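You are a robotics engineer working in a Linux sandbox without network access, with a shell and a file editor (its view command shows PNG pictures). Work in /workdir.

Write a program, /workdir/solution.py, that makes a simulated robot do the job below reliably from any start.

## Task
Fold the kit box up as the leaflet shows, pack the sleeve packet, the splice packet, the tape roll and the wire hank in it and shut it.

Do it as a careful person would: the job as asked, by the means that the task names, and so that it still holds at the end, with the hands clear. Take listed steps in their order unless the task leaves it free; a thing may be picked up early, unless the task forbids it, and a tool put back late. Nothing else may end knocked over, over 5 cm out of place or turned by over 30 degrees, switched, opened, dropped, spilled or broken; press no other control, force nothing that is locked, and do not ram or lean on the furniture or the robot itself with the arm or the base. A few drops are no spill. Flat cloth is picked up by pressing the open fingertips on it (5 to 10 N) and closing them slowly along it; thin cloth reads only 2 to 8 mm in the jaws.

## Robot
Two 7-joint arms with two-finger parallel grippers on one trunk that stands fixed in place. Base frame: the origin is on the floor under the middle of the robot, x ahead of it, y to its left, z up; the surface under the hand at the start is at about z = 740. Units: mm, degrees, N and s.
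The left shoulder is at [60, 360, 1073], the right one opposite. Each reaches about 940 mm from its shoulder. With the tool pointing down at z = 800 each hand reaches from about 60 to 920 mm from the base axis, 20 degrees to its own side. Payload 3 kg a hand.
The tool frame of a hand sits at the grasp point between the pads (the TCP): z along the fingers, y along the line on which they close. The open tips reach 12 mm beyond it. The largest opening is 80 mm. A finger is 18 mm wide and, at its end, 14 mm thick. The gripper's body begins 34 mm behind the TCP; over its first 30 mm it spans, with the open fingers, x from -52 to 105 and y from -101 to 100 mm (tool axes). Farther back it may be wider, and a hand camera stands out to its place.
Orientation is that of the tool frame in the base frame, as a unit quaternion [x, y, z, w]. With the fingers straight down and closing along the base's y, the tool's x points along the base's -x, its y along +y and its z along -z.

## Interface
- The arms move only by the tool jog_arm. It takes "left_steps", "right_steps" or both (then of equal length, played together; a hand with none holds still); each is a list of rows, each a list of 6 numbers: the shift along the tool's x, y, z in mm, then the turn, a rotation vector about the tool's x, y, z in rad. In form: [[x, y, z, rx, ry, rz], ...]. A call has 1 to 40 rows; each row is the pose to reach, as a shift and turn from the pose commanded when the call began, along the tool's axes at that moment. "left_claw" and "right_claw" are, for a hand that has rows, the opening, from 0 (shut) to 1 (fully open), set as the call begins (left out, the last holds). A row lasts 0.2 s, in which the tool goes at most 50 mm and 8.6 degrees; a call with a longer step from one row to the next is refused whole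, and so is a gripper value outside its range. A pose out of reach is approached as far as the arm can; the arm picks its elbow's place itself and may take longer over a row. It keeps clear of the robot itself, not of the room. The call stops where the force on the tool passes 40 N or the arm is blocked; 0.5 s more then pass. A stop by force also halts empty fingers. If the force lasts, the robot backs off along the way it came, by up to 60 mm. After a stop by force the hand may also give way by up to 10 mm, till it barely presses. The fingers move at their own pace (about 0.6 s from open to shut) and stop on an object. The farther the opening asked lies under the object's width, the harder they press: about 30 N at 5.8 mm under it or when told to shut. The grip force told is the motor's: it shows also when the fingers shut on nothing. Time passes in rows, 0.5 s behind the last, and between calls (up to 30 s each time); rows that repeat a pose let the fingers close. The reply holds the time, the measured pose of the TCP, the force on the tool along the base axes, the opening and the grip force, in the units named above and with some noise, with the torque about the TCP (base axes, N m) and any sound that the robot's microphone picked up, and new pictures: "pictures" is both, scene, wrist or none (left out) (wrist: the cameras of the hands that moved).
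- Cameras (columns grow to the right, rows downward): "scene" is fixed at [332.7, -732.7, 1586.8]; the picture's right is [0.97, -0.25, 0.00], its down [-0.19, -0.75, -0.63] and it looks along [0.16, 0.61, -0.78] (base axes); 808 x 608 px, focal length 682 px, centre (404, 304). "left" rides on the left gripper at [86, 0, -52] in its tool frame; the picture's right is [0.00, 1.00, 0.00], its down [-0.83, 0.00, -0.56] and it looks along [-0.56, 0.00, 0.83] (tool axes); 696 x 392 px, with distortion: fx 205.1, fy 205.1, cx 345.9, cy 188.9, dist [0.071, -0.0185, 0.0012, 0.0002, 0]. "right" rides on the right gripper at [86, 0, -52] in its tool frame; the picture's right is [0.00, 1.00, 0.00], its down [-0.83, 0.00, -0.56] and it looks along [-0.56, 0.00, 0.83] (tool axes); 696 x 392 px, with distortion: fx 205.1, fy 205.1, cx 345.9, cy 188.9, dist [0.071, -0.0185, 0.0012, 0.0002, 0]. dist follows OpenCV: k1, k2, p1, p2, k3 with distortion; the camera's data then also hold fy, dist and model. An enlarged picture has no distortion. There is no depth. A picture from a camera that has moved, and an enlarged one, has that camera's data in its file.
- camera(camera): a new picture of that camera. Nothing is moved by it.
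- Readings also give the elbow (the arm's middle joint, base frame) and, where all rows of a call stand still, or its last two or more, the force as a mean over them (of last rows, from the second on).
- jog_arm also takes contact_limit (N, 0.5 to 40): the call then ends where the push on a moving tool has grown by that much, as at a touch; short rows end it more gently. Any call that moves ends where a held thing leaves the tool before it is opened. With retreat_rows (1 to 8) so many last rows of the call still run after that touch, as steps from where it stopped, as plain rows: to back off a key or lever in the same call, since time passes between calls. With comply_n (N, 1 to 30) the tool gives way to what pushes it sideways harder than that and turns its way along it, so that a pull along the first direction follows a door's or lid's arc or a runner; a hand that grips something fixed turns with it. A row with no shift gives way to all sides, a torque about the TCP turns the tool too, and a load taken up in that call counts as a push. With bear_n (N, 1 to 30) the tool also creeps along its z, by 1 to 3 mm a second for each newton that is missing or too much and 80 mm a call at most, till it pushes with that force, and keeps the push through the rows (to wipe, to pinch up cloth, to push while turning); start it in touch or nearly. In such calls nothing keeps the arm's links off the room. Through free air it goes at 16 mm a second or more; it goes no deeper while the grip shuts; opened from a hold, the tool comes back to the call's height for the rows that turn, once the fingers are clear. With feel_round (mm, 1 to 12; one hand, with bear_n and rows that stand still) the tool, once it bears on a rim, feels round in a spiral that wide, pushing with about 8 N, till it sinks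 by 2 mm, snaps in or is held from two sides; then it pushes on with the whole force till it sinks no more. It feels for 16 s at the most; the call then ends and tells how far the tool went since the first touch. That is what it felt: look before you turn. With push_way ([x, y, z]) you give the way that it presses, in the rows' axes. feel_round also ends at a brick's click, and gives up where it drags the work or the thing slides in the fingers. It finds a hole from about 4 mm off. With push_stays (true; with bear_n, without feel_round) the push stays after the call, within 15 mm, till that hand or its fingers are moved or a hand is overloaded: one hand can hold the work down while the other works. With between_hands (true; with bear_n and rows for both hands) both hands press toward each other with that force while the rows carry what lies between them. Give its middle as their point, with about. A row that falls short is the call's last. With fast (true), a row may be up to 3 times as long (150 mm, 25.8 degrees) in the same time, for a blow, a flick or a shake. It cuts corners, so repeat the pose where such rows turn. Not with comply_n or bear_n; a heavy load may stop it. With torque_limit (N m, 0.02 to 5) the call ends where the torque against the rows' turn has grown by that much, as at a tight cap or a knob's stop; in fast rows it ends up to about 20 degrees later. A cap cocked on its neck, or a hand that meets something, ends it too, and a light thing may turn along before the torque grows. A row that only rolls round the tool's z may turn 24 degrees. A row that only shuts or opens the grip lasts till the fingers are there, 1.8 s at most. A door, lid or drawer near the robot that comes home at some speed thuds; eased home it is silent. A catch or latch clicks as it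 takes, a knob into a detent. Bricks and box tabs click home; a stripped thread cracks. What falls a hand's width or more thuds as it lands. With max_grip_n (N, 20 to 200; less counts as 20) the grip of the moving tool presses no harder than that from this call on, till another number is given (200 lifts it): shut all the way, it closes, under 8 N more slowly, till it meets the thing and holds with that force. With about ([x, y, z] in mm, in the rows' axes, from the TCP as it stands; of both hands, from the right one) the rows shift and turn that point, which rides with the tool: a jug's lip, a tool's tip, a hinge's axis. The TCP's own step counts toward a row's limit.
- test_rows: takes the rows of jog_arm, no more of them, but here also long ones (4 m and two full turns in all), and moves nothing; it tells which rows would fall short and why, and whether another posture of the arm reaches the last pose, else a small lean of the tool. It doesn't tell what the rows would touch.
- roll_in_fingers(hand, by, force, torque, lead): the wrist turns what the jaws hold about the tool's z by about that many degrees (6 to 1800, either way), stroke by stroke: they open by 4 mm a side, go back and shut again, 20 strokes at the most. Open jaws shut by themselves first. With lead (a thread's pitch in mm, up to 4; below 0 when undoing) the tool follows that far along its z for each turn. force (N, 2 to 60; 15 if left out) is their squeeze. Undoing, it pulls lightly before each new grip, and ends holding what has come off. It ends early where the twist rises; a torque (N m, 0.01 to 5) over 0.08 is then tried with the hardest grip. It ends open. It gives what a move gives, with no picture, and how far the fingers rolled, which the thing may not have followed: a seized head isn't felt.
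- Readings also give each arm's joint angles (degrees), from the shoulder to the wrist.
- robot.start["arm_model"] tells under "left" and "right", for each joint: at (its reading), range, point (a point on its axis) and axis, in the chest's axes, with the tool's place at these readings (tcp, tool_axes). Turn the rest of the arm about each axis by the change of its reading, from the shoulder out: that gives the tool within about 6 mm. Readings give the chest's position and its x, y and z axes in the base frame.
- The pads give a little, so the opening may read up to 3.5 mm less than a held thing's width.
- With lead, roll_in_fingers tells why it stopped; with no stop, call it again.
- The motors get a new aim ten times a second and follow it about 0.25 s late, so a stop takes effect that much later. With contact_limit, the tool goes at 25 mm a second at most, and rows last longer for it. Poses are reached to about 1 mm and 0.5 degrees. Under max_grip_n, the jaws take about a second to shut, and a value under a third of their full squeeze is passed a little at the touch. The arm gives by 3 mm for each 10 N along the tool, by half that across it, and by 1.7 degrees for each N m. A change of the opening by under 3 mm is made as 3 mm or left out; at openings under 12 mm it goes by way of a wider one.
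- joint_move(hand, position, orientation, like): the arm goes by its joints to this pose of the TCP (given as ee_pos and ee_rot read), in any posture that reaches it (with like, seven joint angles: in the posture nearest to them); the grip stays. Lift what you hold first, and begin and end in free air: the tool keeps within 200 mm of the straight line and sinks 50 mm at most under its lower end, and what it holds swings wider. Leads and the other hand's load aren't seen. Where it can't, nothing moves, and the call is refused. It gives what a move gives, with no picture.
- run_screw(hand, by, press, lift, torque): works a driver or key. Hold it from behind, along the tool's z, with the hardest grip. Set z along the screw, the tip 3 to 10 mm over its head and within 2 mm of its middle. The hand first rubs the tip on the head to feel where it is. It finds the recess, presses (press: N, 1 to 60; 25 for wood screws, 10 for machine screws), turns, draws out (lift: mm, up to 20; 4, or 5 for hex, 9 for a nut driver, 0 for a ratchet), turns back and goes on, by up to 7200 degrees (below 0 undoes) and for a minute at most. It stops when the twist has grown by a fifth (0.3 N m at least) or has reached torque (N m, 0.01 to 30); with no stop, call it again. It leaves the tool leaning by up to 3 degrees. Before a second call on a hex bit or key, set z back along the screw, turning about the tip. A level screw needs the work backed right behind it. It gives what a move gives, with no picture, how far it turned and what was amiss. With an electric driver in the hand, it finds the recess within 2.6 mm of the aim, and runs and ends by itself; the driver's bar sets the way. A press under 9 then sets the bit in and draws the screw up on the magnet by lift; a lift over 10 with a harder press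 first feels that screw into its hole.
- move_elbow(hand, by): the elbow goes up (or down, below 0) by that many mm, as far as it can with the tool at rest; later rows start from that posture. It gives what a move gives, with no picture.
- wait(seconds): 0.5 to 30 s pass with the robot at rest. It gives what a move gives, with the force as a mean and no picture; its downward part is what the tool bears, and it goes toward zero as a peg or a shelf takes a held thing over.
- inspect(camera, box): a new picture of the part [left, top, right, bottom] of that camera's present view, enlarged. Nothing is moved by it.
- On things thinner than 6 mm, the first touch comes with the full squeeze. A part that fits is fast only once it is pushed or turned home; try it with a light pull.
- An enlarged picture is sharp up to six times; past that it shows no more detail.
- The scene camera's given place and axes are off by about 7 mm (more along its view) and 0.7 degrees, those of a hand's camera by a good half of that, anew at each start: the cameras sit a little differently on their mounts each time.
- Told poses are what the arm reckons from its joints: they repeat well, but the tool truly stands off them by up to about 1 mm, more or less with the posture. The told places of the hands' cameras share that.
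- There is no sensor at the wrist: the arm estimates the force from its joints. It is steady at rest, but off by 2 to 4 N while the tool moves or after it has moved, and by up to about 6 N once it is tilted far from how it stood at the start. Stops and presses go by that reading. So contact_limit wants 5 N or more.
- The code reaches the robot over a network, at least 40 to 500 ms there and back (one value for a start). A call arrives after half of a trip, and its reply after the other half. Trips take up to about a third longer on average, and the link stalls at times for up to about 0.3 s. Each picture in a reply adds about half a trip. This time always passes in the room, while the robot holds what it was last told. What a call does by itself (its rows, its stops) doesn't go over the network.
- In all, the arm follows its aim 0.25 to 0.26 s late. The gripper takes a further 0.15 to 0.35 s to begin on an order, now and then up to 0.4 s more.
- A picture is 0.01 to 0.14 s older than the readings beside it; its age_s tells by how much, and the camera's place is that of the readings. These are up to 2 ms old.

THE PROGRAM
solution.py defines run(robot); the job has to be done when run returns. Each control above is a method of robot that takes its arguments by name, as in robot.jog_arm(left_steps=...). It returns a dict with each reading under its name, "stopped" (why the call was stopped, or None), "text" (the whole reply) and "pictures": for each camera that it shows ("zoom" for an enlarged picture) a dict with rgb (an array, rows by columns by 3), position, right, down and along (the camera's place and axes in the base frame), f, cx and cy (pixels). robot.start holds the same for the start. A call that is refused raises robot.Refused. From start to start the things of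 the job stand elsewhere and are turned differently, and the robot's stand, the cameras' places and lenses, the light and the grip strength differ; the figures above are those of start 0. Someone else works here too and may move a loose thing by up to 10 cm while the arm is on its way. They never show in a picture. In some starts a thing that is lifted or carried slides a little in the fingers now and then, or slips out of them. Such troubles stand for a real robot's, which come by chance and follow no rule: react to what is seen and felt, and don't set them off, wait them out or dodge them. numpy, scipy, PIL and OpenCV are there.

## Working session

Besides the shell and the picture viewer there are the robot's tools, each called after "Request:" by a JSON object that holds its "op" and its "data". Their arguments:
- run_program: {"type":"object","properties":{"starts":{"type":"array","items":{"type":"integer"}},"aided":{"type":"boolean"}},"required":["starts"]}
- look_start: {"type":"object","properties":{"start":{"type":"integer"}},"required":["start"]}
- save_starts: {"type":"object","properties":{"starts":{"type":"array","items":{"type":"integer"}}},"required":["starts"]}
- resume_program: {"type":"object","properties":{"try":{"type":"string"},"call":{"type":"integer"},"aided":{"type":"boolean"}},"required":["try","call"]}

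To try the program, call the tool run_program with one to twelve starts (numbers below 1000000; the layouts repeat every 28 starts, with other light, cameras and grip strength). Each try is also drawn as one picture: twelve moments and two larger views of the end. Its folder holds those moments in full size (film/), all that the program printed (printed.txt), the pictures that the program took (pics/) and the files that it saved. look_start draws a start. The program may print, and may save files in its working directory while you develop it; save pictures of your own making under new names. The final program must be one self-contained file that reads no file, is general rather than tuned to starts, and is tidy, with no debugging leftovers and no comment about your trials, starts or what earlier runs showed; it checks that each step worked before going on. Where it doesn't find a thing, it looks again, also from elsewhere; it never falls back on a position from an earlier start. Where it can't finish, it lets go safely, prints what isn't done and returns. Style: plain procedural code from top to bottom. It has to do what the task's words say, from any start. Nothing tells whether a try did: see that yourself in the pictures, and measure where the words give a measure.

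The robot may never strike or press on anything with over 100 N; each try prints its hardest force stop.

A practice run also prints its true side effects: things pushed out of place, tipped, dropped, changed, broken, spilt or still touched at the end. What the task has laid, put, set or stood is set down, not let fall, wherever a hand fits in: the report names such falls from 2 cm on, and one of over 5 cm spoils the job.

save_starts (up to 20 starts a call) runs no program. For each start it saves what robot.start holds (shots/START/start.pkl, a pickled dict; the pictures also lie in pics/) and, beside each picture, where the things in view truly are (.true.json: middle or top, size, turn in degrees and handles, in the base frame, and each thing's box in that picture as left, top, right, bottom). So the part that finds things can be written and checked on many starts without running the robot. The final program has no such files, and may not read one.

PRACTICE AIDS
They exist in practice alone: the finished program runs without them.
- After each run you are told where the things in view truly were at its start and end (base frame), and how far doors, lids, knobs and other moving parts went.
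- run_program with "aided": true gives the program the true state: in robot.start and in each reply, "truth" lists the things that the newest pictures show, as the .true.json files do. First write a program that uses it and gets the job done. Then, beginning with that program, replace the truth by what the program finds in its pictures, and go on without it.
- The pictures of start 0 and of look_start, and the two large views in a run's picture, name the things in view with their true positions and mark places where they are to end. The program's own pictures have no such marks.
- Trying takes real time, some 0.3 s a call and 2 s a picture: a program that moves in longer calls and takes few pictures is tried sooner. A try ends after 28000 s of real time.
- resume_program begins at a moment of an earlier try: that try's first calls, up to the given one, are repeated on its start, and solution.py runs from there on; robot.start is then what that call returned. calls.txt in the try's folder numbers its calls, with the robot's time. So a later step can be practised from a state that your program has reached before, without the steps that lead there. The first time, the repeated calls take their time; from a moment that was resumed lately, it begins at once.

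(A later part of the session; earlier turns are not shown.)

Request:
{"op": "run_program", "data": {"starts": [172,202,203,204,205,206,207,208,209,210], "aided": true}}

```text
start 172: the program ran to its end; ended at 1157 s after 549 calls; force stops 0; side effects: none; picture: runs/082_start172/film.png
truly, at the start (base frame, mm): kit box middle [537.0, -46.0, 741.0], turned 19.0 degrees; sleeve packet middle [556.0, -479.0, 750.0], turned 104.0 degrees; kit box inside top [537.0, -44.0, 743.0], turned 19.0 degrees; splice packet middle [719.0, -349.0, 750.0], turned 96.0 degrees; tape roll middle [688.0, 413.0, 749.0], turned 50.0 degrees; wire hank middle [717.0, 188.0, 750.0], turned 110.0 degrees; kit box right lid wing middle [559.0, 221.0, 741.0], turned to 0.0 degrees (shut 90.0, open 0.0); kit box right back ear middle [609.0, 109.0, 741.0], turned to 0.0 degrees (shut 90.0, open 0.0); kit box left front ear middle [466.0, -200.0, 741.0], turned to -0.0 degrees (shut 90.0, open 0.0); kit box inner wall middle [597.0, -218.0, 741.0], turned to 0.0 degrees (shut 90.0, open 0.0); kit box wall top middle [588.0, -191.0, 741.0], turned to -0.0 degrees (shut 90.0, open 0.0); kit box lid middle [458.0, 182.0, 741.0], turned to 0.0 degrees (shut 90.0, open 0.0); kit box front wall middle [578.0, -162.0, 741.0], turned to -0.0 degrees (shut 90.0, open 0.0); kit box back wall middle [497.0, 71.0, 741.0], turned to -0.0 degrees (shut 90.0, open 0.0); kit box lid flap middle [421.0, 289.0, 741.0], turned to 0.0 degrees (shut 90.0, open 0.0); kit box right side middle [649.0, -7.0, 741.0], turned to 0.0 degrees (shut 90.0, open 0.0)
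truly, at the end (base frame, mm): kit box wall top middle [556.0, -168.0, 794.0], turned to 90.8 degrees (shut 90.0, open 0.0); kit box front wall middle [556.0, -171.0, 768.0], turned to 89.5 degrees (shut 90.0, open 0.0); kit box inner wall middle [556.0, -164.0, 768.0], turned to 88.4 degrees (shut 90.0, open 0.0); kit box lid flap middle [556.0, -160.0, 768.0], turned to 86.2 degrees (shut 90.0, open 0.0); kit box back wall middle [552.0, 23.0, 768.0], turned to 87.7 degrees (shut 90.0, open 0.0); kit box lid middle [554.0, -67.0, 792.0], turned to 93.6 degrees (shut 90.0, open 0.0); kit box right lid wing middle [641.0, -69.0, 771.0], turned to 88.7 degrees (shut 90.0, open 0.0); kit box left lid wing middle [467.0, -72.0, 771.0], turned to 88.8 degrees (shut 90.0, open 0.0); kit box right side middle [646.0, -73.0, 768.0], turned to 89.5 degrees (shut 90.0, open 0.0); kit box left side middle [462.0, -76.0, 768.0], turned to 89.5 degrees (shut 90.0, open 0.0); leaflet middle [949.0, -121.0, 873.0], turned -86.0 degrees
truly, parts that move: kit box right lid wing turns from 90 (shut) to 0 (open) degrees: 0 at the start, -0.2 to 152.9 on the way, 88.7 at the end; kit box right back ear turns from 90 (shut) to 0 (open) degrees: 0 at the start, -6.2 to 147.3 on the way, 89.5 at the end; kit box left front ear turns from 90 (shut) to 0 (open) degrees: -0 at the start, -11.4 to 150.3 on the way, 89.6 at the end; kit box inner wall turns from 90 (shut) to 0 (open) degrees: 0 at the start, 0 to 109.2 on the way, 88.4 at the end; kit box wall top turns from 90 (shut) to 0 (open) degrees: -0 at the start, -0.1 to 98 on the way, 90.8 at the end; kit box lid turns from 90 (shut) to 0 (open) degrees: 0 at the start, -2.3 to 93.6 on the way, 93.6 at the end; kit box front wall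 turns from 90 (shut) to 0 (open) degrees: -0 at the start, -4.2 to 92.1 on the way, 89.5 at the end; kit box back wall turns from 90 (shut) to 0 (open) degrees: -0 at the start, -0.9 to 89.5 on the way, 87.7 at the end
The kit box is folded, packed and shut.

start 202: the program ran to its end; ended at 1180 s after 578 calls; force stops 0; side effects: none; picture: runs/082_start202/film.png
truly, at the start (base frame, mm): kit box middle [597.0, -143.0, 741.0], turned 15.0 degrees; sleeve packet middle [623.0, -436.0, 750.0], turned 9.0 degrees; kit box inside top [597.0, -142.0, 743.0], turned 15.0 degrees; splice packet middle [768.0, -448.0, 750.0], turned 166.0 degrees; tape roll middle [737.0, 123.0, 749.0], turned -132.0 degrees; wire hank middle [640.0, 286.0, 750.0], turned 85.0 degrees; kit box left front ear middle [515.0, -293.0, 741.0], turned to -0.0 degrees (shut 90.0, open 0.0); kit box left side middle [483.0, -174.0, 741.0], turned to 0.0 degrees (shut 90.0, open 0.0); kit box right lid wing middle [637.0, 121.0, 741.0], turned to 0.0 degrees (shut 90.0, open 0.0); kit box front wall middle [629.0, -262.0, 741.0], turned to -0.0 degrees (shut 90.0, open 0.0); kit box lid middle [534.0, 89.0, 741.0], turned to 0.0 degrees (shut 90.0, open 0.0); kit box wall top middle [637.0, -291.0, 741.0], turned to -0.0 degrees (shut 90.0, open 0.0); kit box lid flap middle [504.0, 199.0, 741.0], turned to 0.0 degrees (shut 90.0, open 0.0); kit box inner wall middle [645.0, -320.0, 741.0], turned to 0.0 degrees (shut 90.0, open 0.0); kit box right back ear middle [679.0, 6.0, 741.0], turned to 0.0 degrees (shut 90.0, open 0.0); kit box left back ear middle [451.0, -56.0, 741.0], turned to 0.0 degrees (shut 90.0, open 0.0)
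truly, at the end (base frame, mm): kit box wall top middle [566.0, -178.0, 795.0], turned to 90.3 degrees (shut 90.0, open 0.0); kit box front wall middle [566.0, -181.0, 768.0], turned to 89.5 degrees (shut 90.0, open 0.0); kit box inner wall middle [566.0, -174.0, 768.0], turned to 88.9 degrees (shut 90.0, open 0.0); kit box lid flap middle [566.0, -169.0, 770.0], turned to 86.6 degrees (shut 90.0, open 0.0); kit box back wall middle [568.0, 14.0, 768.0], turned to 87.7 degrees (shut 90.0, open 0.0); kit box lid middle [567.0, -77.0, 793.0], turned to 93.2 degrees (shut 90.0, open 0.0); kit box left lid wing middle [479.0, -79.0, 772.0], turned to 88.0 degrees (shut 90.0, open 0.0); kit box right lid wing middle [654.0, -81.0, 772.0], turned to 89.5 degrees (shut 90.0, open 0.0); kit box left side middle [475.0, -83.0, 768.0], turned to 89.4 degrees (shut 90.0, open 0.0); kit box right side middle [659.0, -85.0, 768.0], turned to 89.4 degrees (shut 90.0, open 0.0); leaflet middle [981.0, -34.0, 873.0], turned -80.0 degrees
truly, parts that move: kit box left front ear turns from 90 (shut) to 0 (open) degrees: -0 at the start, -7.2 to 152 on the way, 89.6 at the end; kit box left side turns from 90 (shut) to 0 (open) degrees: 0 at the start, 0 to 139.5 on the way, 89.4 at the end; kit box right lid wing turns from 90 (shut) to 0 (open) degrees: 0 at the start, 0 to 154.4 on the way, 89.5 at the end; kit box front wall turns from 90 (shut) to 0 (open) degrees: -0 at the start, -0.1 to 92.3 on the way, 89.5 at the end; kit box lid turns from 90 (shut) to 0 (open) degrees: 0 at the start, -2 to 93.2 on the way, 93.2 at the end; kit box wall top turns from 90 (shut) to 0 (open) degrees: -0 at the start, -0.2 to 96.7 on the way, 90.3 at the end; kit box lid flap turns from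 90 (shut) to 0 (open) degrees: 0 at the start, -6.6 to 99.9 on the way, 86.6 at the end; kit box inner wall turns from 90 (shut) to 0 (open) degrees: 0 at the start, -0.7 to 108.6 on the way, 88.9 at the end
The kit box is folded, packed and shut.

start 203: the program ran to its end; ended at 1360 s after 600 calls; force stops 0; side effects: none; picture: runs/082_start203/film.png
truly, at the start (base frame, mm): kit box middle [565.0, -48.0, 741.0], turned -14.0 degrees; sleeve packet middle [580.0, -452.0, 750.0], turned 102.0 degrees; kit box inside top [565.0, -46.0, 743.0], turned -14.0 degrees; splice packet middle [432.0, -339.0, 750.0], turned -78.0 degrees; tape roll middle [816.0, 285.0, 749.0], turned 47.0 degrees; wire hank middle [549.0, 452.0, 750.0], turned 64.0 degrees; kit box inner wall middle [519.0, -224.0, 741.0], turned to 0.0 degrees (shut 90.0, open 0.0); kit box wall top middle [526.0, -196.0, 741.0], turned to 0.0 degrees (shut 90.0, open 0.0); kit box front wall middle [534.0, -167.0, 741.0], turned to -0.0 degrees (shut 90.0, open 0.0); kit box right front ear middle [648.0, -196.0, 742.0], turned to -0.0 degrees (shut 90.0, open 0.0); kit box left lid wing middle [522.0, 216.0, 741.0], turned to 0.0 degrees (shut 90.0, open 0.0); kit box left front ear middle [420.0, -137.0, 741.0], turned to 0.0 degrees (shut 90.0, open 0.0); kit box left back ear middle [481.0, 101.0, 741.0], turned to 0.0 degrees (shut 90.0, open 0.0); kit box lid middle [625.0, 186.0, 741.0], turned to 0.0 degrees (shut 90.0, open 0.0); kit box back wall middle [596.0, 72.0, 741.0], turned to 0.0 degrees (shut 90.0, open 0.0); kit box lid flap middle [654.0, 296.0, 742.0], turned to 0.0 degrees (shut 90.0, open 0.0)
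truly, at the end (base frame, mm): kit box wall top middle [561.0, -169.0, 794.0], turned to 90.6 degrees (shut 90.0, open 0.0); kit box front wall middle [561.0, -172.0, 768.0], turned to 89.5 degrees (shut 90.0, open 0.0); kit box inner wall middle [561.0, -165.0, 768.0], turned to 88.6 degrees (shut 90.0, open 0.0); kit box lid flap middle [561.0, -160.0, 767.0], turned to 85.7 degrees (shut 90.0, open 0.0); kit box back wall middle [557.0, 23.0, 768.0], turned to 87.7 degrees (shut 90.0, open 0.0); kit box lid middle [559.0, -68.0, 792.0], turned to 94.1 degrees (shut 90.0, open 0.0); kit box right lid wing middle [646.0, -69.0, 771.0], turned to 88.9 degrees (shut 90.0, open 0.0); kit box right side middle [651.0, -73.0, 768.0], turned to 89.6 degrees (shut 90.0, open 0.0); kit box left lid wing middle [471.0, -73.0, 771.0], turned to 88.2 degrees (shut 90.0, open 0.0); kit box left side middle [468.0, -77.0, 768.0], turned to 89.6 degrees (shut 90.0, open 0.0); leaflet middle [903.0, -20.0, 873.0], turned -74.0 degrees
truly, parts that move: kit box inner wall turns from 90 (shut) to 0 (open) degrees: 0 at the start, 0 to 108.6 on the way, 88.6 at the end; kit box wall top turns from 90 (shut) to 0 (open) degrees: 0 at the start, -0.1 to 96.6 on the way, 90.6 at the end; kit box front wall turns from 90 (shut) to 0 (open) degrees: -0 at the start, -1.8 to 92.4 on the way, 89.5 at the end; kit box right front ear turns from 90 (shut) to 0 (open) degrees: -0 at the start, -3.9 to 148.1 on the way, 89.6 at the end; kit box left lid wing turns from 90 (shut) to 0 (open) degrees: 0 at the start, 0 to 151.1 on the way, 88.2 at the end; kit box left front ear turns from 90 (shut) to 0 (open) degrees: 0 at the start, -10.9 to 151 on the way, 89.6 at the end; kit box left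 back ear turns from 90 (shut) to 0 (open) degrees: 0 at the start, -11.2 to 151 on the way, 89.5 at the end; kit box lid turns from 90 (shut) to 0 (open) degrees: 0 at the start, -2.9 to 94.1 on the way, 94.1 at the end
The kit box is folded, packed and shut.

start 204: the program ran to its end; ended at 1119 s after 556 calls; force stops 0; side effects: none; picture: runs/082_start204/film.png
truly, at the start (base frame, mm): kit box middle [472.0, -85.0, 741.0], turned -14.0 degrees; sleeve packet middle [566.0, -410.0, 750.0], turned 177.0 degrees; kit box inside top [472.0, -83.0, 743.0], turned -14.0 degrees; splice packet middle [685.0, -216.0, 750.0], turned 29.0 degrees; tape roll middle [506.0, 394.0, 749.0], turned 75.0 degrees; wire hank middle [389.0, 362.0, 750.0], turned 177.0 degrees; kit box lid middle [532.0, 149.0, 741.0], turned to 0.0 degrees (shut 90.0, open 0.0); kit box right front ear middle [556.0, -233.0, 741.0], turned to -0.0 degrees (shut 90.0, open 0.0); kit box left lid wing middle [428.0, 179.0, 741.0], turned to 0.0 degrees (shut 90.0, open 0.0); kit box back wall middle [502.0, 35.0, 741.0], turned to -0.0 degrees (shut 90.0, open 0.0); kit box lid flap middle [560.0, 259.0, 741.0], turned to 0.0 degrees (shut 90.0, open 0.0); kit box right lid wing middle [637.0, 126.0, 741.0], turned to 0.0 degrees (shut 90.0, open 0.0); kit box left back ear middle [388.0, 63.0, 741.0], turned to 0.0 degrees (shut 90.0, open 0.0); kit box right back ear middle [616.0, 5.0, 741.0], turned to 0.0 degrees (shut 90.0, open 0.0); kit box inner wall middle [426.0, -262.0, 741.0], turned to -0.0 degrees (shut 90.0, open 0.0); kit box wall top middle [434.0, -233.0, 741.0], turned to -0.0 degrees (shut 90.0, open 0.0)
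truly, at the end (base frame, mm): kit box wall top middle [487.0, -171.0, 794.0], turned to 90.5 degrees (shut 90.0, open 0.0); kit box front wall middle [487.0, -175.0, 768.0], turned to 89.5 degrees (shut 90.0, open 0.0); kit box inner wall middle [487.0, -168.0, 768.0], turned to 88.7 degrees (shut 90.0, open 0.0); kit box lid flap middle [486.0, -163.0, 770.0], turned to 86.6 degrees (shut 90.0, open 0.0); kit box back wall middle [483.0, 20.0, 768.0], turned to 87.7 degrees (shut 90.0, open 0.0); kit box lid middle [485.0, -71.0, 793.0], turned to 93.2 degrees (shut 90.0, open 0.0); kit box right lid wing middle [573.0, -73.0, 772.0], turned to 88.2 degrees (shut 90.0, open 0.0); kit box left lid wing middle [397.0, -76.0, 772.0], turned to 88.2 degrees (shut 90.0, open 0.0); kit box right side middle [577.0, -76.0, 768.0], turned to 89.4 degrees (shut 90.0, open 0.0); kit box left side middle [393.0, -80.0, 768.0], turned to 89.4 degrees (shut 90.0, open 0.0); leaflet middle [784.0, 57.0, 873.0], turned -96.0 degrees
truly, parts that move: kit box lid turns from 90 (shut) to 0 (open) degrees: 0 at the start, -3.8 to 93.2 on the way, 93.2 at the end; kit box right front ear turns from 90 (shut) to 0 (open) degrees: -0 at the start, -4.1 to 148.6 on the way, 89.6 at the end; kit box left lid wing turns from 90 (shut) to 0 (open) degrees: 0 at the start, -0.1 to 151.9 on the way, 88.2 at the end; kit box back wall turns from 90 (shut) to 0 (open) degrees: -0 at the start, -1.2 to 89.9 on the way, 87.7 at the end; kit box lid flap turns from 90 (shut) to 0 (open) degrees: 0 at the start, -18.3 to 100.1 on the way, 86.6 at the end; kit box right lid wing turns from 90 (shut) to 0 (open) degrees: 0 at the start, -0.1 to 151.7 on the way, 88.2 at the end; kit box left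 back ear turns from 90 (shut) to 0 (open) degrees: 0 at the start, -12.8 to 152 on the way, 89.5 at the end; kit box right back ear turns from 90 (shut) to 0 (open) degrees: 0 at the start, -4.2 to 147.7 on the way, 89.5 at the end
The kit box is folded, packed and shut.

start 205: the program ran to its end; ended at 1329 s after 603 calls; force stops 0; side effects: none; picture: runs/082_start205/film.png
truly, at the start (base frame, mm): kit box middle [514.0, -173.0, 741.0], turned 13.0 degrees; sleeve packet middle [756.0, -418.0, 750.0], turned 9.0 degrees; kit box inside top [513.0, -171.0, 743.0], turned 13.0 degrees; splice packet middle [689.0, -102.0, 750.0], turned -91.0 degrees; tape roll middle [550.0, 339.0, 749.0], turned -76.0 degrees; wire hank middle [432.0, 272.0, 750.0], turned -15.0 degrees; kit box front wall middle [541.0, -293.0, 741.0], turned to -0.0 degrees (shut 90.0, open 0.0); kit box wall top middle [547.0, -322.0, 741.0], turned to 0.0 degrees (shut 90.0, open 0.0); kit box inner wall middle [554.0, -351.0, 741.0], turned to 0.0 degrees (shut 90.0, open 0.0); kit box right lid wing middle [565.0, 89.0, 741.0], turned to 0.0 degrees (shut 90.0, open 0.0); kit box left front ear middle [425.0, -318.0, 741.0], turned to -0.0 degrees (shut 90.0, open 0.0); kit box right front ear middle [656.0, -267.0, 741.0], turned to 0.0 degrees (shut 90.0, open 0.0); kit box left side middle [398.0, -199.0, 741.0], turned to 0.0 degrees (shut 90.0, open 0.0); kit box right back ear middle [602.0, -28.0, 741.0], turned to 0.0 degrees (shut 90.0, open 0.0); kit box right side middle [629.0, -147.0, 741.0], turned to 0.0 degrees (shut 90.0, open 0.0); kit box lid middle [461.0, 62.0, 741.0], turned to 0.0 degrees (shut 90.0, open 0.0)
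truly, at the end (base frame, mm): kit box wall top middle [535.0, -173.0, 795.0], turned to 90.3 degrees (shut 90.0, open 0.0); kit box front wall middle [535.0, -176.0, 768.0], turned to 89.5 degrees (shut 90.0, open 0.0); kit box inner wall middle [535.0, -169.0, 768.0], turned to 88.9 degrees (shut 90.0, open 0.0); kit box lid flap middle [535.0, -165.0, 769.0], turned to 86.3 degrees (shut 90.0, open 0.0); kit box back wall middle [534.0, 18.0, 768.0], turned to 87.7 degrees (shut 90.0, open 0.0); kit box lid middle [534.0, -72.0, 793.0], turned to 93.5 degrees (shut 90.0, open 0.0); kit box left back ear middle [472.0, 14.0, 768.0], turned to 89.5 degrees (shut 90.0, open 0.0); kit box left lid wing middle [447.0, -76.0, 772.0], turned to 88.0 degrees (shut 90.0, open 0.0); kit box right lid wing middle [622.0, -75.0, 772.0], turned to 89.4 degrees (shut 90.0, open 0.0); kit box left side middle [443.0, -80.0, 768.0], turned to 89.5 degrees (shut 90.0, open 0.0); kit box right side middle [626.0, -79.0, 768.0], turned to 89.5 degrees (shut 90.0, open 0.0); leaflet middle [890.0, -106.0, 873.0], turned -94.0 degrees
truly, parts that move: kit box front wall turns from 90 (shut) to 0 (open) degrees: -0 at the start, -0 to 92.4 on the way, 89.5 at the end; kit box wall top turns from 90 (shut) to 0 (open) degrees: 0 at the start, -0.1 to 96.4 on the way, 90.3 at the end; kit box inner wall turns from 90 (shut) to 0 (open) degrees: 0 at the start, -1.4 to 109.7 on the way, 88.9 at the end; kit box right lid wing turns from 90 (shut) to 0 (open) degrees: 0 at the start, -0.1 to 153.9 on the way, 89.4 at the end; kit box left front ear turns from 90 (shut) to 0 (open) degrees: -0 at the start, -7.8 to 152.7 on the way, 89.6 at the end; kit box right front ear turns from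 90 (shut) to 0 (open) degrees: 0 at the start, -5.3 to 147.2 on the way, 89.6 at the end; kit box left side turns from 90 (shut) to 0 (open) degrees: 0 at the start, 0 to 139.8 on the way, 89.5 at the end; kit box right back ear turns from 90 (shut) to 0 (open) degrees: 0 at the start, -5.5 to 148.1 on the way, 89.5 at the end
The kit box is folded, packed and shut.

start 206: the program ran to its end; ended at 1271 s after 620 calls; force stops 0; side effects: none; picture: runs/082_start206/film.png
truly, at the start (base frame, mm): kit box middle [556.0, -53.0, 741.0], turned 1.0 degrees; sleeve packet middle [792.0, -521.0, 750.0], turned -171.0 degrees; kit box inside top [556.0, -51.0, 743.0], turned 1.0 degrees; splice packet middle [490.0, -382.0, 750.0], turned -66.0 degrees; tape roll middle [764.0, 257.0, 749.0], turned 157.0 degrees; wire hank middle [847.0, 332.0, 750.0], turned -176.0 degrees; kit box right back ear middle [673.0, 71.0, 741.0], turned to 0.0 degrees (shut 90.0, open 0.0); kit box right lid wing middle [661.0, 193.0, 741.0], turned to 0.0 degrees (shut 90.0, open 0.0); kit box back wall middle [555.0, 70.0, 741.0], turned to -0.0 degrees (shut 90.0, open 0.0); kit box lid middle [553.0, 188.0, 741.0], turned to 0.0 degrees (shut 90.0, open 0.0); kit box inner wall middle [559.0, -236.0, 741.0], turned to -0.0 degrees (shut 90.0, open 0.0); kit box wall top middle [558.0, -206.0, 741.0], turned to -0.0 degrees (shut 90.0, open 0.0); kit box right side middle [674.0, -52.0, 741.0], turned to 0.0 degrees (shut 90.0, open 0.0); kit box front wall middle [558.0, -176.0, 741.0], turned to -0.0 degrees (shut 90.0, open 0.0); kit box lid flap middle [552.0, 302.0, 741.0], turned to 0.0 degrees (shut 90.0, open 0.0); kit box right front ear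 middle [676.0, -174.0, 741.0], turned to -0.0 degrees (shut 90.0, open 0.0)
truly, at the end (base frame, mm): kit box wall top middle [557.0, -163.0, 795.0], turned to 90.3 degrees (shut 90.0, open 0.0); kit box front wall middle [557.0, -166.0, 768.0], turned to 89.5 degrees (shut 90.0, open 0.0); kit box inner wall middle [557.0, -159.0, 768.0], turned to 88.9 degrees (shut 90.0, open 0.0); kit box back wall middle [556.0, 28.0, 768.0], turned to 87.7 degrees (shut 90.0, open 0.0); kit box lid middle [556.0, -63.0, 791.0], turned to 94.3 degrees (shut 90.0, open 0.0); kit box left lid wing middle [469.0, -65.0, 770.0], turned to 88.1 degrees (shut 90.0, open 0.0); kit box left side middle [465.0, -70.0, 768.0], turned to 89.6 degrees (shut 90.0, open 0.0); kit box right lid wing middle [644.0, -65.0, 770.0], turned to 88.5 degrees (shut 90.0, open 0.0); kit box right side middle [648.0, -69.0, 768.0], turned to 89.6 degrees (shut 90.0, open 0.0); leaflet middle [899.0, -35.0, 873.0], turned -90.0 degrees
truly, parts that move: kit box right back ear turns from 90 (shut) to 0 (open) degrees: 0 at the start, -5.3 to 146.8 on the way, 89.5 at the end; kit box right lid wing turns from 90 (shut) to 0 (open) degrees: 0 at the start, -0.1 to 152.5 on the way, 88.5 at the end; kit box back wall turns from 90 (shut) to 0 (open) degrees: -0 at the start, -0.7 to 89.7 on the way, 87.7 at the end; kit box lid turns from 90 (shut) to 0 (open) degrees: 0 at the start, -2.6 to 94.3 on the way, 94.3 at the end; kit box inner wall turns from 90 (shut) to 0 (open) degrees: -0 at the start, -0 to 109 on the way, 88.9 at the end; kit box wall top turns from 90 (shut) to 0 (open) degrees: -0 at the start, -0.1 to 96.5 on the way, 90.3 at the end; kit box right side turns from 90 (shut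) to 0 (open) degrees: 0 at the start, 0 to 138.1 on the way, 89.6 at the end; kit box front wall turns from 90 (shut) to 0 (open) degrees: -0 at the start, -2.5 to 92.3 on the way, 89.5 at the end
The kit box is folded, packed and shut.

start 207: the program ran to its end; ended at 1293 s after 596 calls; force stops 0; side effects: none; picture: runs/082_start207/film.png
truly, at the start (base frame, mm): kit box middle [504.0, -26.0, 741.0], turned 1.0 degrees; sleeve packet middle [412.0, -335.0, 750.0], turned -104.0 degrees; kit box inside top [504.0, -25.0, 743.0], turned 1.0 degrees; splice packet middle [580.0, -404.0, 750.0], turned -16.0 degrees; tape roll middle [557.0, 466.0, 749.0], turned -26.0 degrees; wire hank middle [435.0, 527.0, 750.0], turned 151.0 degrees; kit box right front ear middle [625.0, -146.0, 741.0], turned to -0.0 degrees (shut 90.0, open 0.0); kit box lid middle [499.0, 215.0, 741.0], turned to 0.0 degrees (shut 90.0, open 0.0); kit box front wall middle [507.0, -149.0, 741.0], turned to -0.0 degrees (shut 90.0, open 0.0); kit box wall top middle [507.0, -179.0, 741.0], turned to -0.0 degrees (shut 90.0, open 0.0); kit box inner wall middle [508.0, -209.0, 741.0], turned to -0.0 degrees (shut 90.0, open 0.0); kit box left lid wing middle [391.0, 216.0, 741.0], turned to 0.0 degrees (shut 90.0, open 0.0); kit box right side middle [622.0, -24.0, 741.0], turned to 0.0 degrees (shut 90.0, open 0.0); kit box lid flap middle [496.0, 328.0, 741.0], turned to 0.0 degrees (shut 90.0, open 0.0); leaflet middle [800.0, 22.0, 873.0], turned -105.0 degrees; kit box back wall middle [501.0, 97.0, 741.0], turned to -0.0 degrees (shut 90.0, open 0.0)
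truly, at the end (base frame, mm): kit box wall top middle [484.0, -168.0, 794.0], turned to 91.1 degrees (shut 90.0, open 0.0); kit box front wall middle [484.0, -172.0, 768.0], turned to 89.5 degrees (shut 90.0, open 0.0); kit box inner wall middle [484.0, -165.0, 768.0], turned to 88.2 degrees (shut 90.0, open 0.0); kit box lid flap middle [484.0, -160.0, 769.0], turned to 86.3 degrees (shut 90.0, open 0.0); kit box back wall middle [483.0, 23.0, 768.0], turned to 87.7 degrees (shut 90.0, open 0.0); kit box lid middle [483.0, -68.0, 793.0], turned to 93.5 degrees (shut 90.0, open 0.0); kit box right lid wing middle [571.0, -71.0, 772.0], turned to 88.2 degrees (shut 90.0, open 0.0); kit box left lid wing middle [396.0, -71.0, 772.0], turned to 88.5 degrees (shut 90.0, open 0.0); kit box right side middle [575.0, -75.0, 768.0], turned to 89.5 degrees (shut 90.0, open 0.0); kit box left side middle [392.0, -75.0, 768.0], turned to 89.5 degrees (shut 90.0, open 0.0); leaflet middle [800.0, 22.0, 873.0], turned -105.0 degrees
truly, parts that move: kit box right front ear turns from 90 (shut) to 0 (open) degrees: -0 at the start, -2.6 to 148 on the way, 89.6 at the end; kit box lid turns from 90 (shut) to 0 (open) degrees: 0 at the start, -2 to 93.5 on the way, 93.5 at the end; kit box front wall turns from 90 (shut) to 0 (open) degrees: -0 at the start, -1.1 to 92 on the way, 89.5 at the end; kit box wall top turns from 90 (shut) to 0 (open) degrees: -0 at the start, -0.1 to 96.7 on the way, 91.1 at the end; kit box inner wall turns from 90 (shut) to 0 (open) degrees: -0 at the start, -1.4 to 108 on the way, 88.2 at the end; kit box left lid wing turns from 90 (shut) to 0 (open) degrees: 0 at the start, 0 to 152.5 on the way, 88.5 at the end; kit box right side turns from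 90 (shut) to 0 (open) degrees: 0 at the start, 0 to 136.3 on the way, 89.5 at the end; kit box lid flap turns from 90 (shut) to 0 (open) degrees: 0 at the start, -16.3 to 100.2 on the way, 86.3 at the end
The kit box is folded, packed and shut.

start 208: the program ran to its end; ended at 80 s after 45 calls; force stops 0; side effects: none; picture: runs/082_start208/film.png
truly, at the start (base frame, mm): kit box middle [505.0, 121.0, 741.0], turned 161.0 degrees; sleeve packet middle [488.0, -335.0, 750.0], turned 68.0 degrees; kit box inside top [504.0, 119.0, 743.0], turned 161.0 degrees; splice packet middle [338.0, -391.0, 750.0], turned -161.0 degrees; tape roll middle [679.0, 385.0, 749.0], turned 2.0 degrees; wire hank middle [364.0, 383.0, 750.0], turned 33.0 degrees; kit box left lid wing middle [527.0, -146.0, 741.0], turned to 0.0 degrees (shut 90.0, open 0.0); kit box left back ear middle [577.0, -34.0, 741.0], turned to 0.0 degrees (shut 90.0, open 0.0); kit box inner wall middle [565.0, 293.0, 741.0], turned to -0.0 degrees (shut 90.0, open 0.0); kit box wall top middle [555.0, 266.0, 741.0], turned to -0.0 degrees (shut 90.0, open 0.0); leaflet middle [772.0, 105.0, 873.0], turned -97.0 degrees; kit box front wall middle [545.0, 237.0, 741.0], turned to -0.0 degrees (shut 90.0, open 0.0); kit box right front ear middle [434.0, 275.0, 741.0], turned to -0.0 degrees (shut 90.0, open 0.0); kit box left side middle [617.0, 82.0, 741.0], turned to 0.0 degrees (shut 90.0, open 0.0); kit box lid middle [426.0, -107.0, 741.0], turned to 0.0 degrees (shut 90.0, open 0.0); kit box left front ear middle [657.0, 198.0, 741.0], turned to -0.0 degrees (shut 90.0, open 0.0)
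truly, at the end (base frame, mm): kit box middle [505.0, 121.0, 741.0], turned 161.0 degrees; sleeve packet middle [563.0, -380.0, 750.0], turned 0.0 degrees; kit box inside top [504.0, 119.0, 743.0], turned 161.0 degrees; splice packet middle [338.0, -391.0, 750.0], turned -161.0 degrees; tape roll middle [679.0, 385.0, 749.0], turned 2.0 degrees; wire hank middle [338.0, 426.0, 750.0], turned 1.0 degrees; kit box right front ear middle [434.0, 275.0, 741.0], turned to -0.0 degrees (shut 90.0, open 0.0); kit box inner wall middle [565.0, 293.0, 741.0], turned to -0.0 degrees (shut 90.0, open 0.0); kit box wall top middle [555.0, 266.0, 741.0], turned to -0.0 degrees (shut 90.0, open 0.0); kit box right side middle [393.0, 159.0, 741.0], turned to 0.0 degrees (shut 90.0, open 0.0); kit box front wall middle [545.0, 237.0, 741.0], turned to -0.0 degrees (shut 90.0, open 0.0); kit box lid flap middle [389.0, -215.0, 741.0], turned to 0.0 degrees (shut 90.0, open 0.0); kit box right back ear middle [353.0, 43.0, 741.0], turned to 0.0 degrees (shut 90.0, open 0.0); kit box left front ear middle [657.0, 198.0, 741.0], turned to -0.0 degrees (shut 90.0, open 0.0); kit box lid middle [426.0, -107.0, 741.0], turned to 0.0 degrees (shut 90.0, open 0.0); kit box left lid wing middle [527.0, -146.0, 741.0], turned to 0.0 degrees (shut 90.0, open 0.0)
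truly, parts that move: kit box left lid wing turns from 90 (shut) to 0 (open) degrees: 0 at the start, 0 to 0 on the way, 0 at the end; kit box left back ear turns from 90 (shut) to 0 (open) degrees: 0 at the start, 0 to 0 on the way, 0 at the end; kit box inner wall turns from 90 (shut) to 0 (open) degrees: -0 at the start, -0 to -0 on the way, -0 at the end; kit box wall top turns from 90 (shut) to 0 (open) degrees: -0 at the start, -0 to -0 on the way, -0 at the end; kit box front wall turns from 90 (shut) to 0 (open) degrees: -0 at the start, -0 to -0 on the way, -0 at the end; kit box right front ear turns from 90 (shut) to 0 (open) degrees: -0 at the start, -0 to -0 on the way, -0 at the end; kit box left side turns from 90 (shut) to 0 (open) degrees: 0 at the start, 0 to 0 on the way, 0 at the end; kit box lid turns from 90 (shut) to 0 (open) degrees: 0 at the start, 0 to 0 on the way, 0 at the end
Stopped, as the left arm does not reach its pose. Not done: laying the blank out, raising the side walls, turning the ears in, locking the front wall, folding the back wall, the wings and the flap, packing the things, shutting the lid.

start 209: the program ran to its end; ended at 1354 s after 598 calls; force stops 0; side effects: none; picture: runs/082_start209/film.png
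truly, at the start (base frame, mm): kit box middle [399.0, 79.0, 741.0], turned -27.0 degrees; sleeve packet middle [368.0, -346.0, 750.0], turned -99.0 degrees; kit box inside top [400.0, 80.0, 743.0], turned -27.0 degrees; splice packet middle [507.0, -308.0, 750.0], turned -86.0 degrees; tape roll middle [333.0, 365.0, 749.0], turned -73.0 degrees; wire hank middle [392.0, 541.0, 750.0], turned -33.0 degrees; kit box right front ear middle [447.0, -84.0, 741.0], turned to -0.0 degrees (shut 90.0, open 0.0); kit box lid flap middle [561.0, 394.0, 741.0], turned to 0.0 degrees (shut 90.0, open 0.0); kit box lid middle [509.0, 293.0, 741.0], turned to 0.0 degrees (shut 90.0, open 0.0); kit box right side middle [504.0, 25.0, 741.0], turned to 0.0 degrees (shut 90.0, open 0.0); kit box left lid wing middle [415.0, 346.0, 741.0], turned to 0.0 degrees (shut 90.0, open 0.0); kit box right lid wing middle [607.0, 247.0, 741.0], turned to 0.0 degrees (shut 90.0, open 0.0); leaflet middle [769.0, 56.0, 873.0], turned -77.0 degrees; kit box back wall middle [455.0, 188.0, 741.0], turned to -0.0 degrees (shut 90.0, open 0.0); kit box front wall middle [342.0, -31.0, 741.0], turned to -0.0 degrees (shut 90.0, open 0.0); kit box wall top middle [329.0, -57.0, 741.0], turned to -0.0 degrees (shut 90.0, open 0.0)
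truly, at the end (base frame, mm): kit box wall top middle [481.0, -165.0, 794.0], turned to 91.2 degrees (shut 90.0, open 0.0); kit box front wall middle [481.0, -168.0, 768.0], turned to 89.5 degrees (shut 90.0, open 0.0); kit box inner wall middle [481.0, -161.0, 768.0], turned to 88.1 degrees (shut 90.0, open 0.0); kit box lid flap middle [481.0, -157.0, 767.0], turned to 85.8 degrees (shut 90.0, open 0.0); kit box back wall middle [482.0, 26.0, 768.0], turned to 87.7 degrees (shut 90.0, open 0.0); kit box lid middle [481.0, -64.0, 792.0], turned to 94.0 degrees (shut 90.0, open 0.0); kit box left lid wing middle [394.0, -67.0, 771.0], turned to 88.7 degrees (shut 90.0, open 0.0); kit box left side middle [390.0, -71.0, 768.0], turned to 89.6 degrees (shut 90.0, open 0.0); kit box right lid wing middle [569.0, -68.0, 771.0], turned to 89.6 degrees (shut 90.0, open 0.0); kit box right side middle [573.0, -72.0, 768.0], turned to 89.6 degrees (shut 90.0, open 0.0); leaflet middle [777.0, 47.0, 873.0], turned -78.0 degrees; parts bin middle [825.0, -425.0, 777.0], turned -88.0 degrees
truly, parts that move: kit box right front ear turns from 90 (shut) to 0 (open) degrees: -0 at the start, -4.2 to 149 on the way, 89.6 at the end; kit box lid flap turns from 90 (shut) to 0 (open) degrees: 0 at the start, -10.6 to 100.1 on the way, 85.8 at the end; kit box lid turns from 90 (shut) to 0 (open) degrees: 0 at the start, -2.1 to 94 on the way, 94 at the end; kit box right side turns from 90 (shut) to 0 (open) degrees: 0 at the start, 0 to 137.4 on the way, 89.6 at the end; kit box left lid wing turns from 90 (shut) to 0 (open) degrees: 0 at the start, 0 to 152.5 on the way, 88.7 at the end; kit box right lid wing turns from 90 (shut) to 0 (open) degrees: 0 at the start, -0.1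 to 154.2 on the way, 89.6 at the end; kit box back wall turns from 90 (shut) to 0 (open) degrees: -0 at the start, -1.5 to 90 on the way, 87.7 at the end; kit box front wall turns from 90 (shut) to 0 (open) degrees: -0 at the start, -4.2 to 92.4 on the way, 89.5 at the end
The kit box is folded, packed and shut.

start 210: the program ran to its end; ended at 1207 s after 590 calls; force stops 0; side effects: none; picture: runs/082_start210/film.png
truly, at the start (base frame, mm): kit box middle [641.0, -97.0, 741.0], turned 34.0 degrees; sleeve packet middle [568.0, -496.0, 750.0], turned 4.0 degrees; kit box inside top [640.0, -96.0, 743.0], turned 34.0 degrees; splice packet middle [690.0, -369.0, 750.0], turned 152.0 degrees; tape roll middle [673.0, 358.0, 749.0], turned 87.0 degrees; wire hank middle [647.0, 255.0, 750.0], turned 121.0 degrees; kit box left side middle [542.0, -163.0, 741.0], turned to 0.0 degrees (shut 90.0, open 0.0); kit box right lid wing middle [595.0, 166.0, 741.0], turned to 0.0 degrees (shut 90.0, open 0.0); kit box left front ear middle [610.0, -265.0, 741.0], turned to -0.0 degrees (shut 90.0, open 0.0); kit box right back ear middle [671.0, 70.0, 741.0], turned to 0.0 degrees (shut 90.0, open 0.0); kit box lid middle [507.0, 103.0, 741.0], turned to 0.0 degrees (shut 90.0, open 0.0); kit box back wall middle [572.0, 5.0, 741.0], turned to -0.0 degrees (shut 90.0, open 0.0); kit box left back ear middle [475.0, -61.0, 741.0], turned to 0.0 degrees (shut 90.0, open 0.0); kit box front wall middle [709.0, -200.0, 741.0], turned to -0.0 degrees (shut 90.0, open 0.0); kit box wall top middle [726.0, -225.0, 741.0], turned to 0.0 degrees (shut 90.0, open 0.0); kit box right side middle [739.0, -32.0, 741.0], turned to 0.0 degrees (shut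 90.0, open 0.0)
truly, at the end (base frame, mm): kit box wall top middle [564.0, -167.0, 795.0], turned to 90.4 degrees (shut 90.0, open 0.0); kit box front wall middle [564.0, -170.0, 768.0], turned to 89.5 degrees (shut 90.0, open 0.0); kit box inner wall middle [564.0, -163.0, 768.0], turned to 88.9 degrees (shut 90.0, open 0.0); kit box lid flap middle [564.0, -158.0, 767.0], turned to 85.8 degrees (shut 90.0, open 0.0); kit box back wall middle [562.0, 25.0, 768.0], turned to 87.7 degrees (shut 90.0, open 0.0); kit box lid middle [563.0, -66.0, 792.0], turned to 94.0 degrees (shut 90.0, open 0.0); kit box left lid wing middle [475.0, -69.0, 771.0], turned to 88.2 degrees (shut 90.0, open 0.0); kit box left side middle [471.0, -74.0, 768.0], turned to 89.6 degrees (shut 90.0, open 0.0); kit box right lid wing middle [650.0, -68.0, 771.0], turned to 88.9 degrees (shut 90.0, open 0.0); kit box right side middle [655.0, -72.0, 768.0], turned to 89.6 degrees (shut 90.0, open 0.0); leaflet middle [997.0, 64.0, 873.0], turned -89.0 degrees
truly, parts that move: kit box left side turns from 90 (shut) to 0 (open) degrees: 0 at the start, 0 to 141.6 on the way, 89.6 at the end; kit box right lid wing turns from 90 (shut) to 0 (open) degrees: 0 at the start, 0 to 153.5 on the way, 88.9 at the end; kit box left front ear turns from 90 (shut) to 0 (open) degrees: -0 at the start, -11.6 to 150 on the way, 89.6 at the end; kit box right back ear turns from 90 (shut) to 0 (open) degrees: 0 at the start, -4.3 to 147.5 on the way, 89.5 at the end; kit box lid turns from 90 (shut) to 0 (open) degrees: 0 at the start, -1.7 to 94 on the way, 94 at the end; kit box back wall turns from 90 (shut) to 0 (open) degrees: -0 at the start, -0.8 to 90.2 on the way, 87.7 at the end; kit box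 left back ear turns from 90 (shut) to 0 (open) degrees: 0 at the start, -11.8 to 152.4 on the way, 89.5 at the end; kit box front wall turns from 90 (shut) to 0 (open) degrees: -0 at the start, -3.8 to 92.3 on the way, 89.5 at the end
The kit box is folded, packed and shut.
```

```bash
cd /workdir; python tools/sm.py 082 | sed 's/<[0-9]* STOP row [0-9]* ([a-z]* hand): the held thing left the tool; th*>; //g; s/pick \(...\); pack \1/P\1/g; s/<[0-9]* SOUND heard: click, click>/CC/'
```

```text
082_start172 [535 -43 19] edge 405.0 ends [-675 575] leaf [855 -130 3]; pick wir; put_ wir; carr d[-9 14 8]; carr ; cal [564.4, -79.4, 0.4]; #51; l:Ls=7 Rs=1; l:Ls=15 Rs=6; ls:Ls=47; ls:Rs=46; bs:Rs=82; bs:Ls=84; #174; te:Rf=87; te:Lf=89; te:Rb=87; te:Lb=90 F=-1; #238; lf:F=16 T=7; rf:Ls=90 Rs=90 Rf=90 F=89 T=96 I=57  tilt2; CC; st:Lf=90 T=91 I=88; gt:w9.5 I=90; #307; rb:; tw:Rw=56; tw:Lw=57 Fl=-4; ff:T=90 Fl=59; bw:Rw=89; bw:Lw=90; #405; Ptap; Pspl; Psle; Pwir; #480; pl:I=88; cl:B=50 L=45; t:Rb=90 B=88 L=94 Fl=86; #549 DONE t1157
082_start202 [595 -147 15] edge 455.0 ends [-725 525] leaf [885 -55 9]; pick tap; put_ tap; pick wir; put_ wir; carr d[-19 -11 8]; carr ; cal [609.7, -81.8, -0.1]; #66; l:Ls=7 Rs=1; l:Ls=11 Rs=7; ls:Ls=45; ls:Rs=45; bs:Rs=82; bs:Ls=83; #186; te:Rf=87; te:Lf=89; te:Rb=87; te:Lb=88; #251; lf:F=10 T=10; rf:Ls=90 Rf=90 F=89 T=95 I=56; CC; st:T=91 I=88; gt:w9.6 Rs=89 I=89; #330; rb:; tw:Rw=56; tw:Lw=56; ff:T=90 Fl=58; bw:Rw=90; bw:Lw=88; #430; Ptap; Pspl; Psle; Pwir; #509; pl:B=25; cl:B=50 L=45; (552 look n99 0.7% d[2 4 1]); t:Lb=90 Rb=90 B=88 L=93 Fl=87; #578 DONE t1180
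082_start203 [560 -44 -14] edge 400.0 ends [-625 615] leaf [815 -50 17]; pick spl; put_ spl; pick sle; put_ sle; pick wir; put_ wir; carr ; cal [561.0, -81.4, 0.4]; #84; l:Ls=7 Rs=1; l:Ls=16 Rs=6; ls:Ls=47; ls:Rs=45; bs:Rs=81 Rf=-1 Rb=-1; bs:Ls=84; #212; te:Rf=87; te:Lf=89; te:Rb=87; te:Lb=89; #277; lf:F=14 T=7; rf:Ls=90 Rs=90 Rf=90 F=89 T=96 I=56; CC; st:T=92 I=88; gt:w9.7 I=89; #352; rb:; tw:F=90 Rw=57; tw:Lw=57 Fl=-4; ff:T=91 Fl=58; bw:Rw=90; bw:Lw=89; #452; Ptap; Pspl; Psle; Pwir; #531; pl:B=23; cl:B=50 L=45; (574 look n107 1.3% d[-1 -5 -0]); t:Rb=90 B=88 L=94 Fl=86; #600 DONE t1359
082_start204 [472 -80 -15] edge 305.0 ends [-620 630] leaf [690 65 -7]; pick tap; put_ tap; pick wird[-0 -10 1]; put_ wird[-0 -10 1]; carr ; cal [459.9, -80.1, 0.3]; #57; l:Ls=7 Rs=1; l:Ls=14 Rs=6; ls:Ls=47; ls:Rs=45; bs:Rs=81 Rf=-1 Rb=-1; bs:Ls=84; #179; te:Rf=87; te:Lf=89; te:Rb=87; te:Lb=89 F=-1; #243; lf:F=19 T=1 I=1; rf:Ls=89 Rs=88 Rf=90 F=88 T=91 I=59  tilt2; CC; st:F=90 I=88; gt:w9.6 Rs=89 I=89; #309; rb:; tw:Rw=56; tw:Lw=56; ff:T=90 Fl=58; bw:Rw=88; bw:Lw=89; #407; Ptap; Pspl; Psle; Pwir; #487; pl:B=24; cl:B=37 L=32 Fl=47; t:Rb=90 B=88 L=93 Fl=87; #556 DONE t1118
082_start205 [511 -176 12] edge 350.0 ends [-675 565] leaf [795 -100 -4]; pick tap; put_ tap; pick spl; put_ spl; pick wir; put_ wir; carr ; cal [532.1, -82.7, 1.0]; #73; l:Ls=7 Rs=1; l:Ls=14 Rs=6; ls:Ls=46; ls:Rs=46; bs:Rs=82 Rf=-1; bs:Ls=83; #198; te:Rf=87; te:Lf=90; te:Rb=87; te:Lb=89; #262; lf:F=5 T=4 I=-1; lf:F=19 T=7 I=1; rf:Ls=90 Rf=90 F=89 T=94 I=58  tilt2; CC; st:T=91 I=88; gt:w9.6 Rs=89 I=89; #356; rb:; tw:Rw=57; tw:L=-3 Lw=57 Fl=-6; ff:T=90 Fl=59; bw:Rw=90; bw:Lw=87; #455; Ptap; Pspl; Psle; Pwir; #534; pl:B=26; cl:B=50 L=45; t:Rb=90 B=88 L=94 Fl=86; #603 DONE t1328
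082_start206 [556 -53 1] edge 405.0 ends [-680 570] leaf [800 -35 0]; pick spl; put_ spl; carr ; cal [558.9, -81.1, -0.0]; #42; l:Ls=7 Rs=1; l:Ls=12 Rs=6; ls:Ls=45; ls:Rs=45; bs:Rs=82; bs:Ls=83; #162; te:Rf=88; te:Lf=89; te:Rb=86; te:Lb=90; #227; lf:F=15 T=6; rf:Ls=90 Rf=90 F=89 T=94 I=59  tilt2; CC; st:T=92 I=88; gt:w9.6 Rs=89 I=89; #300; rb:; tw:Rw=57; tw:Lw=56; ff:T=90 Fl=59; bw:Rw=89; bw:Lw=88; #403; Ptap; Pspl; Psle; pick wir; put_ wir; pack wir; 
  !!486 pick splice packet ('there is no room to take the splice packet')  |f [-134.1 -324.0 249.6] F[0 0 -1] w80.1 |b [-133.2 477.3 249.8] F[-2 -2 0] w79.5
  ; 
  !!518 pick splice packet ('the splice packet was not found or not gripped')  |f [-74.8 -384.3 320.1] F[1 -1 0] w80.1 |b [-74.3 537.0 319.9] F[-1 -1 -1] w79.5
  ; Pwir; #551; pl:B=21; cl:B=50 L=45; t:Rb=90 B=88 L=94 Fl=85; #620 DONE t1270
082_start207 [503 -28 1] edge 305.0 ends [-530 720] leaf [710 45 -16]; pick sle; put_ sle; carr ; cal [450.4, -81.7, 0.2]; #42; l:Ls=7 Rs=1; l:Ls=14 Rs=6; ls:Ls=48; ls:Rs=46; bs:Rs=81 Rf=-1 Rb=-1; bs:Ls=85 Lf=-2 Lb=-4; #161; te:Rf=87; te:Lf=90; te:Rb=88; te:Lb=89; #225; lf:F=4 T=4 I=-1; lf:F=19 T=7 I=1; rf:Rs=90 Rf=90 F=89 T=96 I=58  tilt2; CC; st:T=91 I=88; gt:w9.6 Ls=89 I=89; #315; rb:; tw:Rw=57; tw:Lw=57 Fl=-5; ff:Fl=59; bw:Rw=88; bw:Lw=89; #414; Ptap; Pspl; Psle; pick wir; 
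  !!490 pack_thing wire hank ('the wire hank has slipped out of the jaws')  |f [-65.6 -322.6 249.6] F[-1 0 -1] w79.7 |b [9.3 67.1 74.7] F[1 0 2] w0.0
  ; Pwir; #526; pl:B=25; cl:I=88 B=50 L=45; t:Rb=90 B=88 L=94 Fl=86; #596 DONE t1292
082_start208 [507 121 -19] edge 260.0 ends [-620 625] leaf [675 105 -7]; pick sle; put_ sle; pick wir; <33 SHORT left row 7 (row 7: joint 4 at its end (1 is at the shoulder)>; 
  !!33 put_aside left wire hank [448 80 0] ('the left arm does not reach its pose')  |f [-256.2 -232.0 50.5] F[1 -1 -1] w47.6 |b [4.6 371.0 299.8] F[-1 1 0] w79.8
  ; <36 SHORT left row 8 (row 8: joint 4 at its end (1 is at the shoulder)>; <38 SHORT left row 5 (row 5: joint 4 at its end (1 is at the shoulder)>; <39 SHORT left row 5 (row 5: joint 4 at its end (1 is at the shoulder)>; <40 SHORT left row 1 (row 1: joint 4 at its end (1 is at the shoulder)>; 
  !!40 lay_out ('the left arm does not reach its pose')  |f [-256.4 -232.0 50.1] F[-1 0 0] w79.5 |b [13.7 396.3 326.6] F[0 1 1] w79.8
  ; <42 SHORT left row 5 (row 5: joint 4 at its end (1 is at the shoulder)>; <44 SHORT left row 5 (row 5: joint 4 at its end (1 is at the shoulder)>; <45 SHORT left row 5 (row 5: joint 4 at its end (1 is at the shoulder)>
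082_start209 [396 87 -27] edge 250.0 ends [-525 725] leaf [675 25 13] d[3 -8 0]; pick spld[3 -8 0]; put_ spld[3 -8 0]; pick sled[5 -8 1]; put_ sled[5 -8 1]; carr d[-53 141 -24]; carr d[-43 125 -20]; carr ; cal [469.9, -79.6, 0.1]; #78; l:Ls=7 Rs=1; l:Ls=14 Rs=6; ls:Ls=47; ls:Rs=45; bs:Rs=81 Rf=-1 Rb=-1; bs:Ls=84; #196; te:Rf=88; te:Lf=89; te:Rb=87 F=-1; te:Lb=90; #261; lf:F=16 T=7 I=1; rf:Ls=90 Rf=90 F=89 T=96 I=56  tilt2; CC; st:T=92 I=88; gt:w9.6 Rs=90 I=89; #332; rb:; tw:F=90 Rw=57; tw:Lw=57; ff:T=90 Fl=59; bw:Rw=90; bw:Lw=89; #431; pick tap; put_ tap; pack tap; Ptap; Pspl; Psle; Pwir; #530; pl:B=25; cl:B=50 L=45; (572 look n105 1.0% d[1 -5 0]); t:Rb=90 B=88 L=94 Fl=86; #598 DONE t1353
082_start210 [639 -96 34] edge 455.0 ends [-620 620] leaf [900 60 1]; pick tap; put_ tap; pick spl; put_ spl; pick wir; put_ wir; carr ; cal [607.8, -80.2, -0.1]; #74; l:Ls=7 Rs=1; l:Ls=13 Rs=7; ls:Ls=46; ls:Rs=45; bs:Rs=81 Rf=-1 Rb=-1; bs:Ls=84; #204; te:Rf=87; te:Lf=88; te:Rb=87; te:Lb=90; #271; lf:F=18; rf:Ls=90 Rs=90 Lf=90 Rf=90 F=89 T=94 I=58  tilt2; CC; st:Rs=89 T=91 I=88; gt:w9.7 I=89; #345; rb:; tw:Rw=57; tw:F=90 Lw=56; ff:Fl=59; bw:Rw=90; bw:Lw=88; #444; Ptap; Pspl; Psle; Pwir; #521; pl:B=22; cl:Lb=88 B=50 L=45; (564 look n110 1.0% d[0 -6 -0]); t:Lb=90 Rb=90 B=88 L=94 Fl=86; #590 DONE t1206
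```

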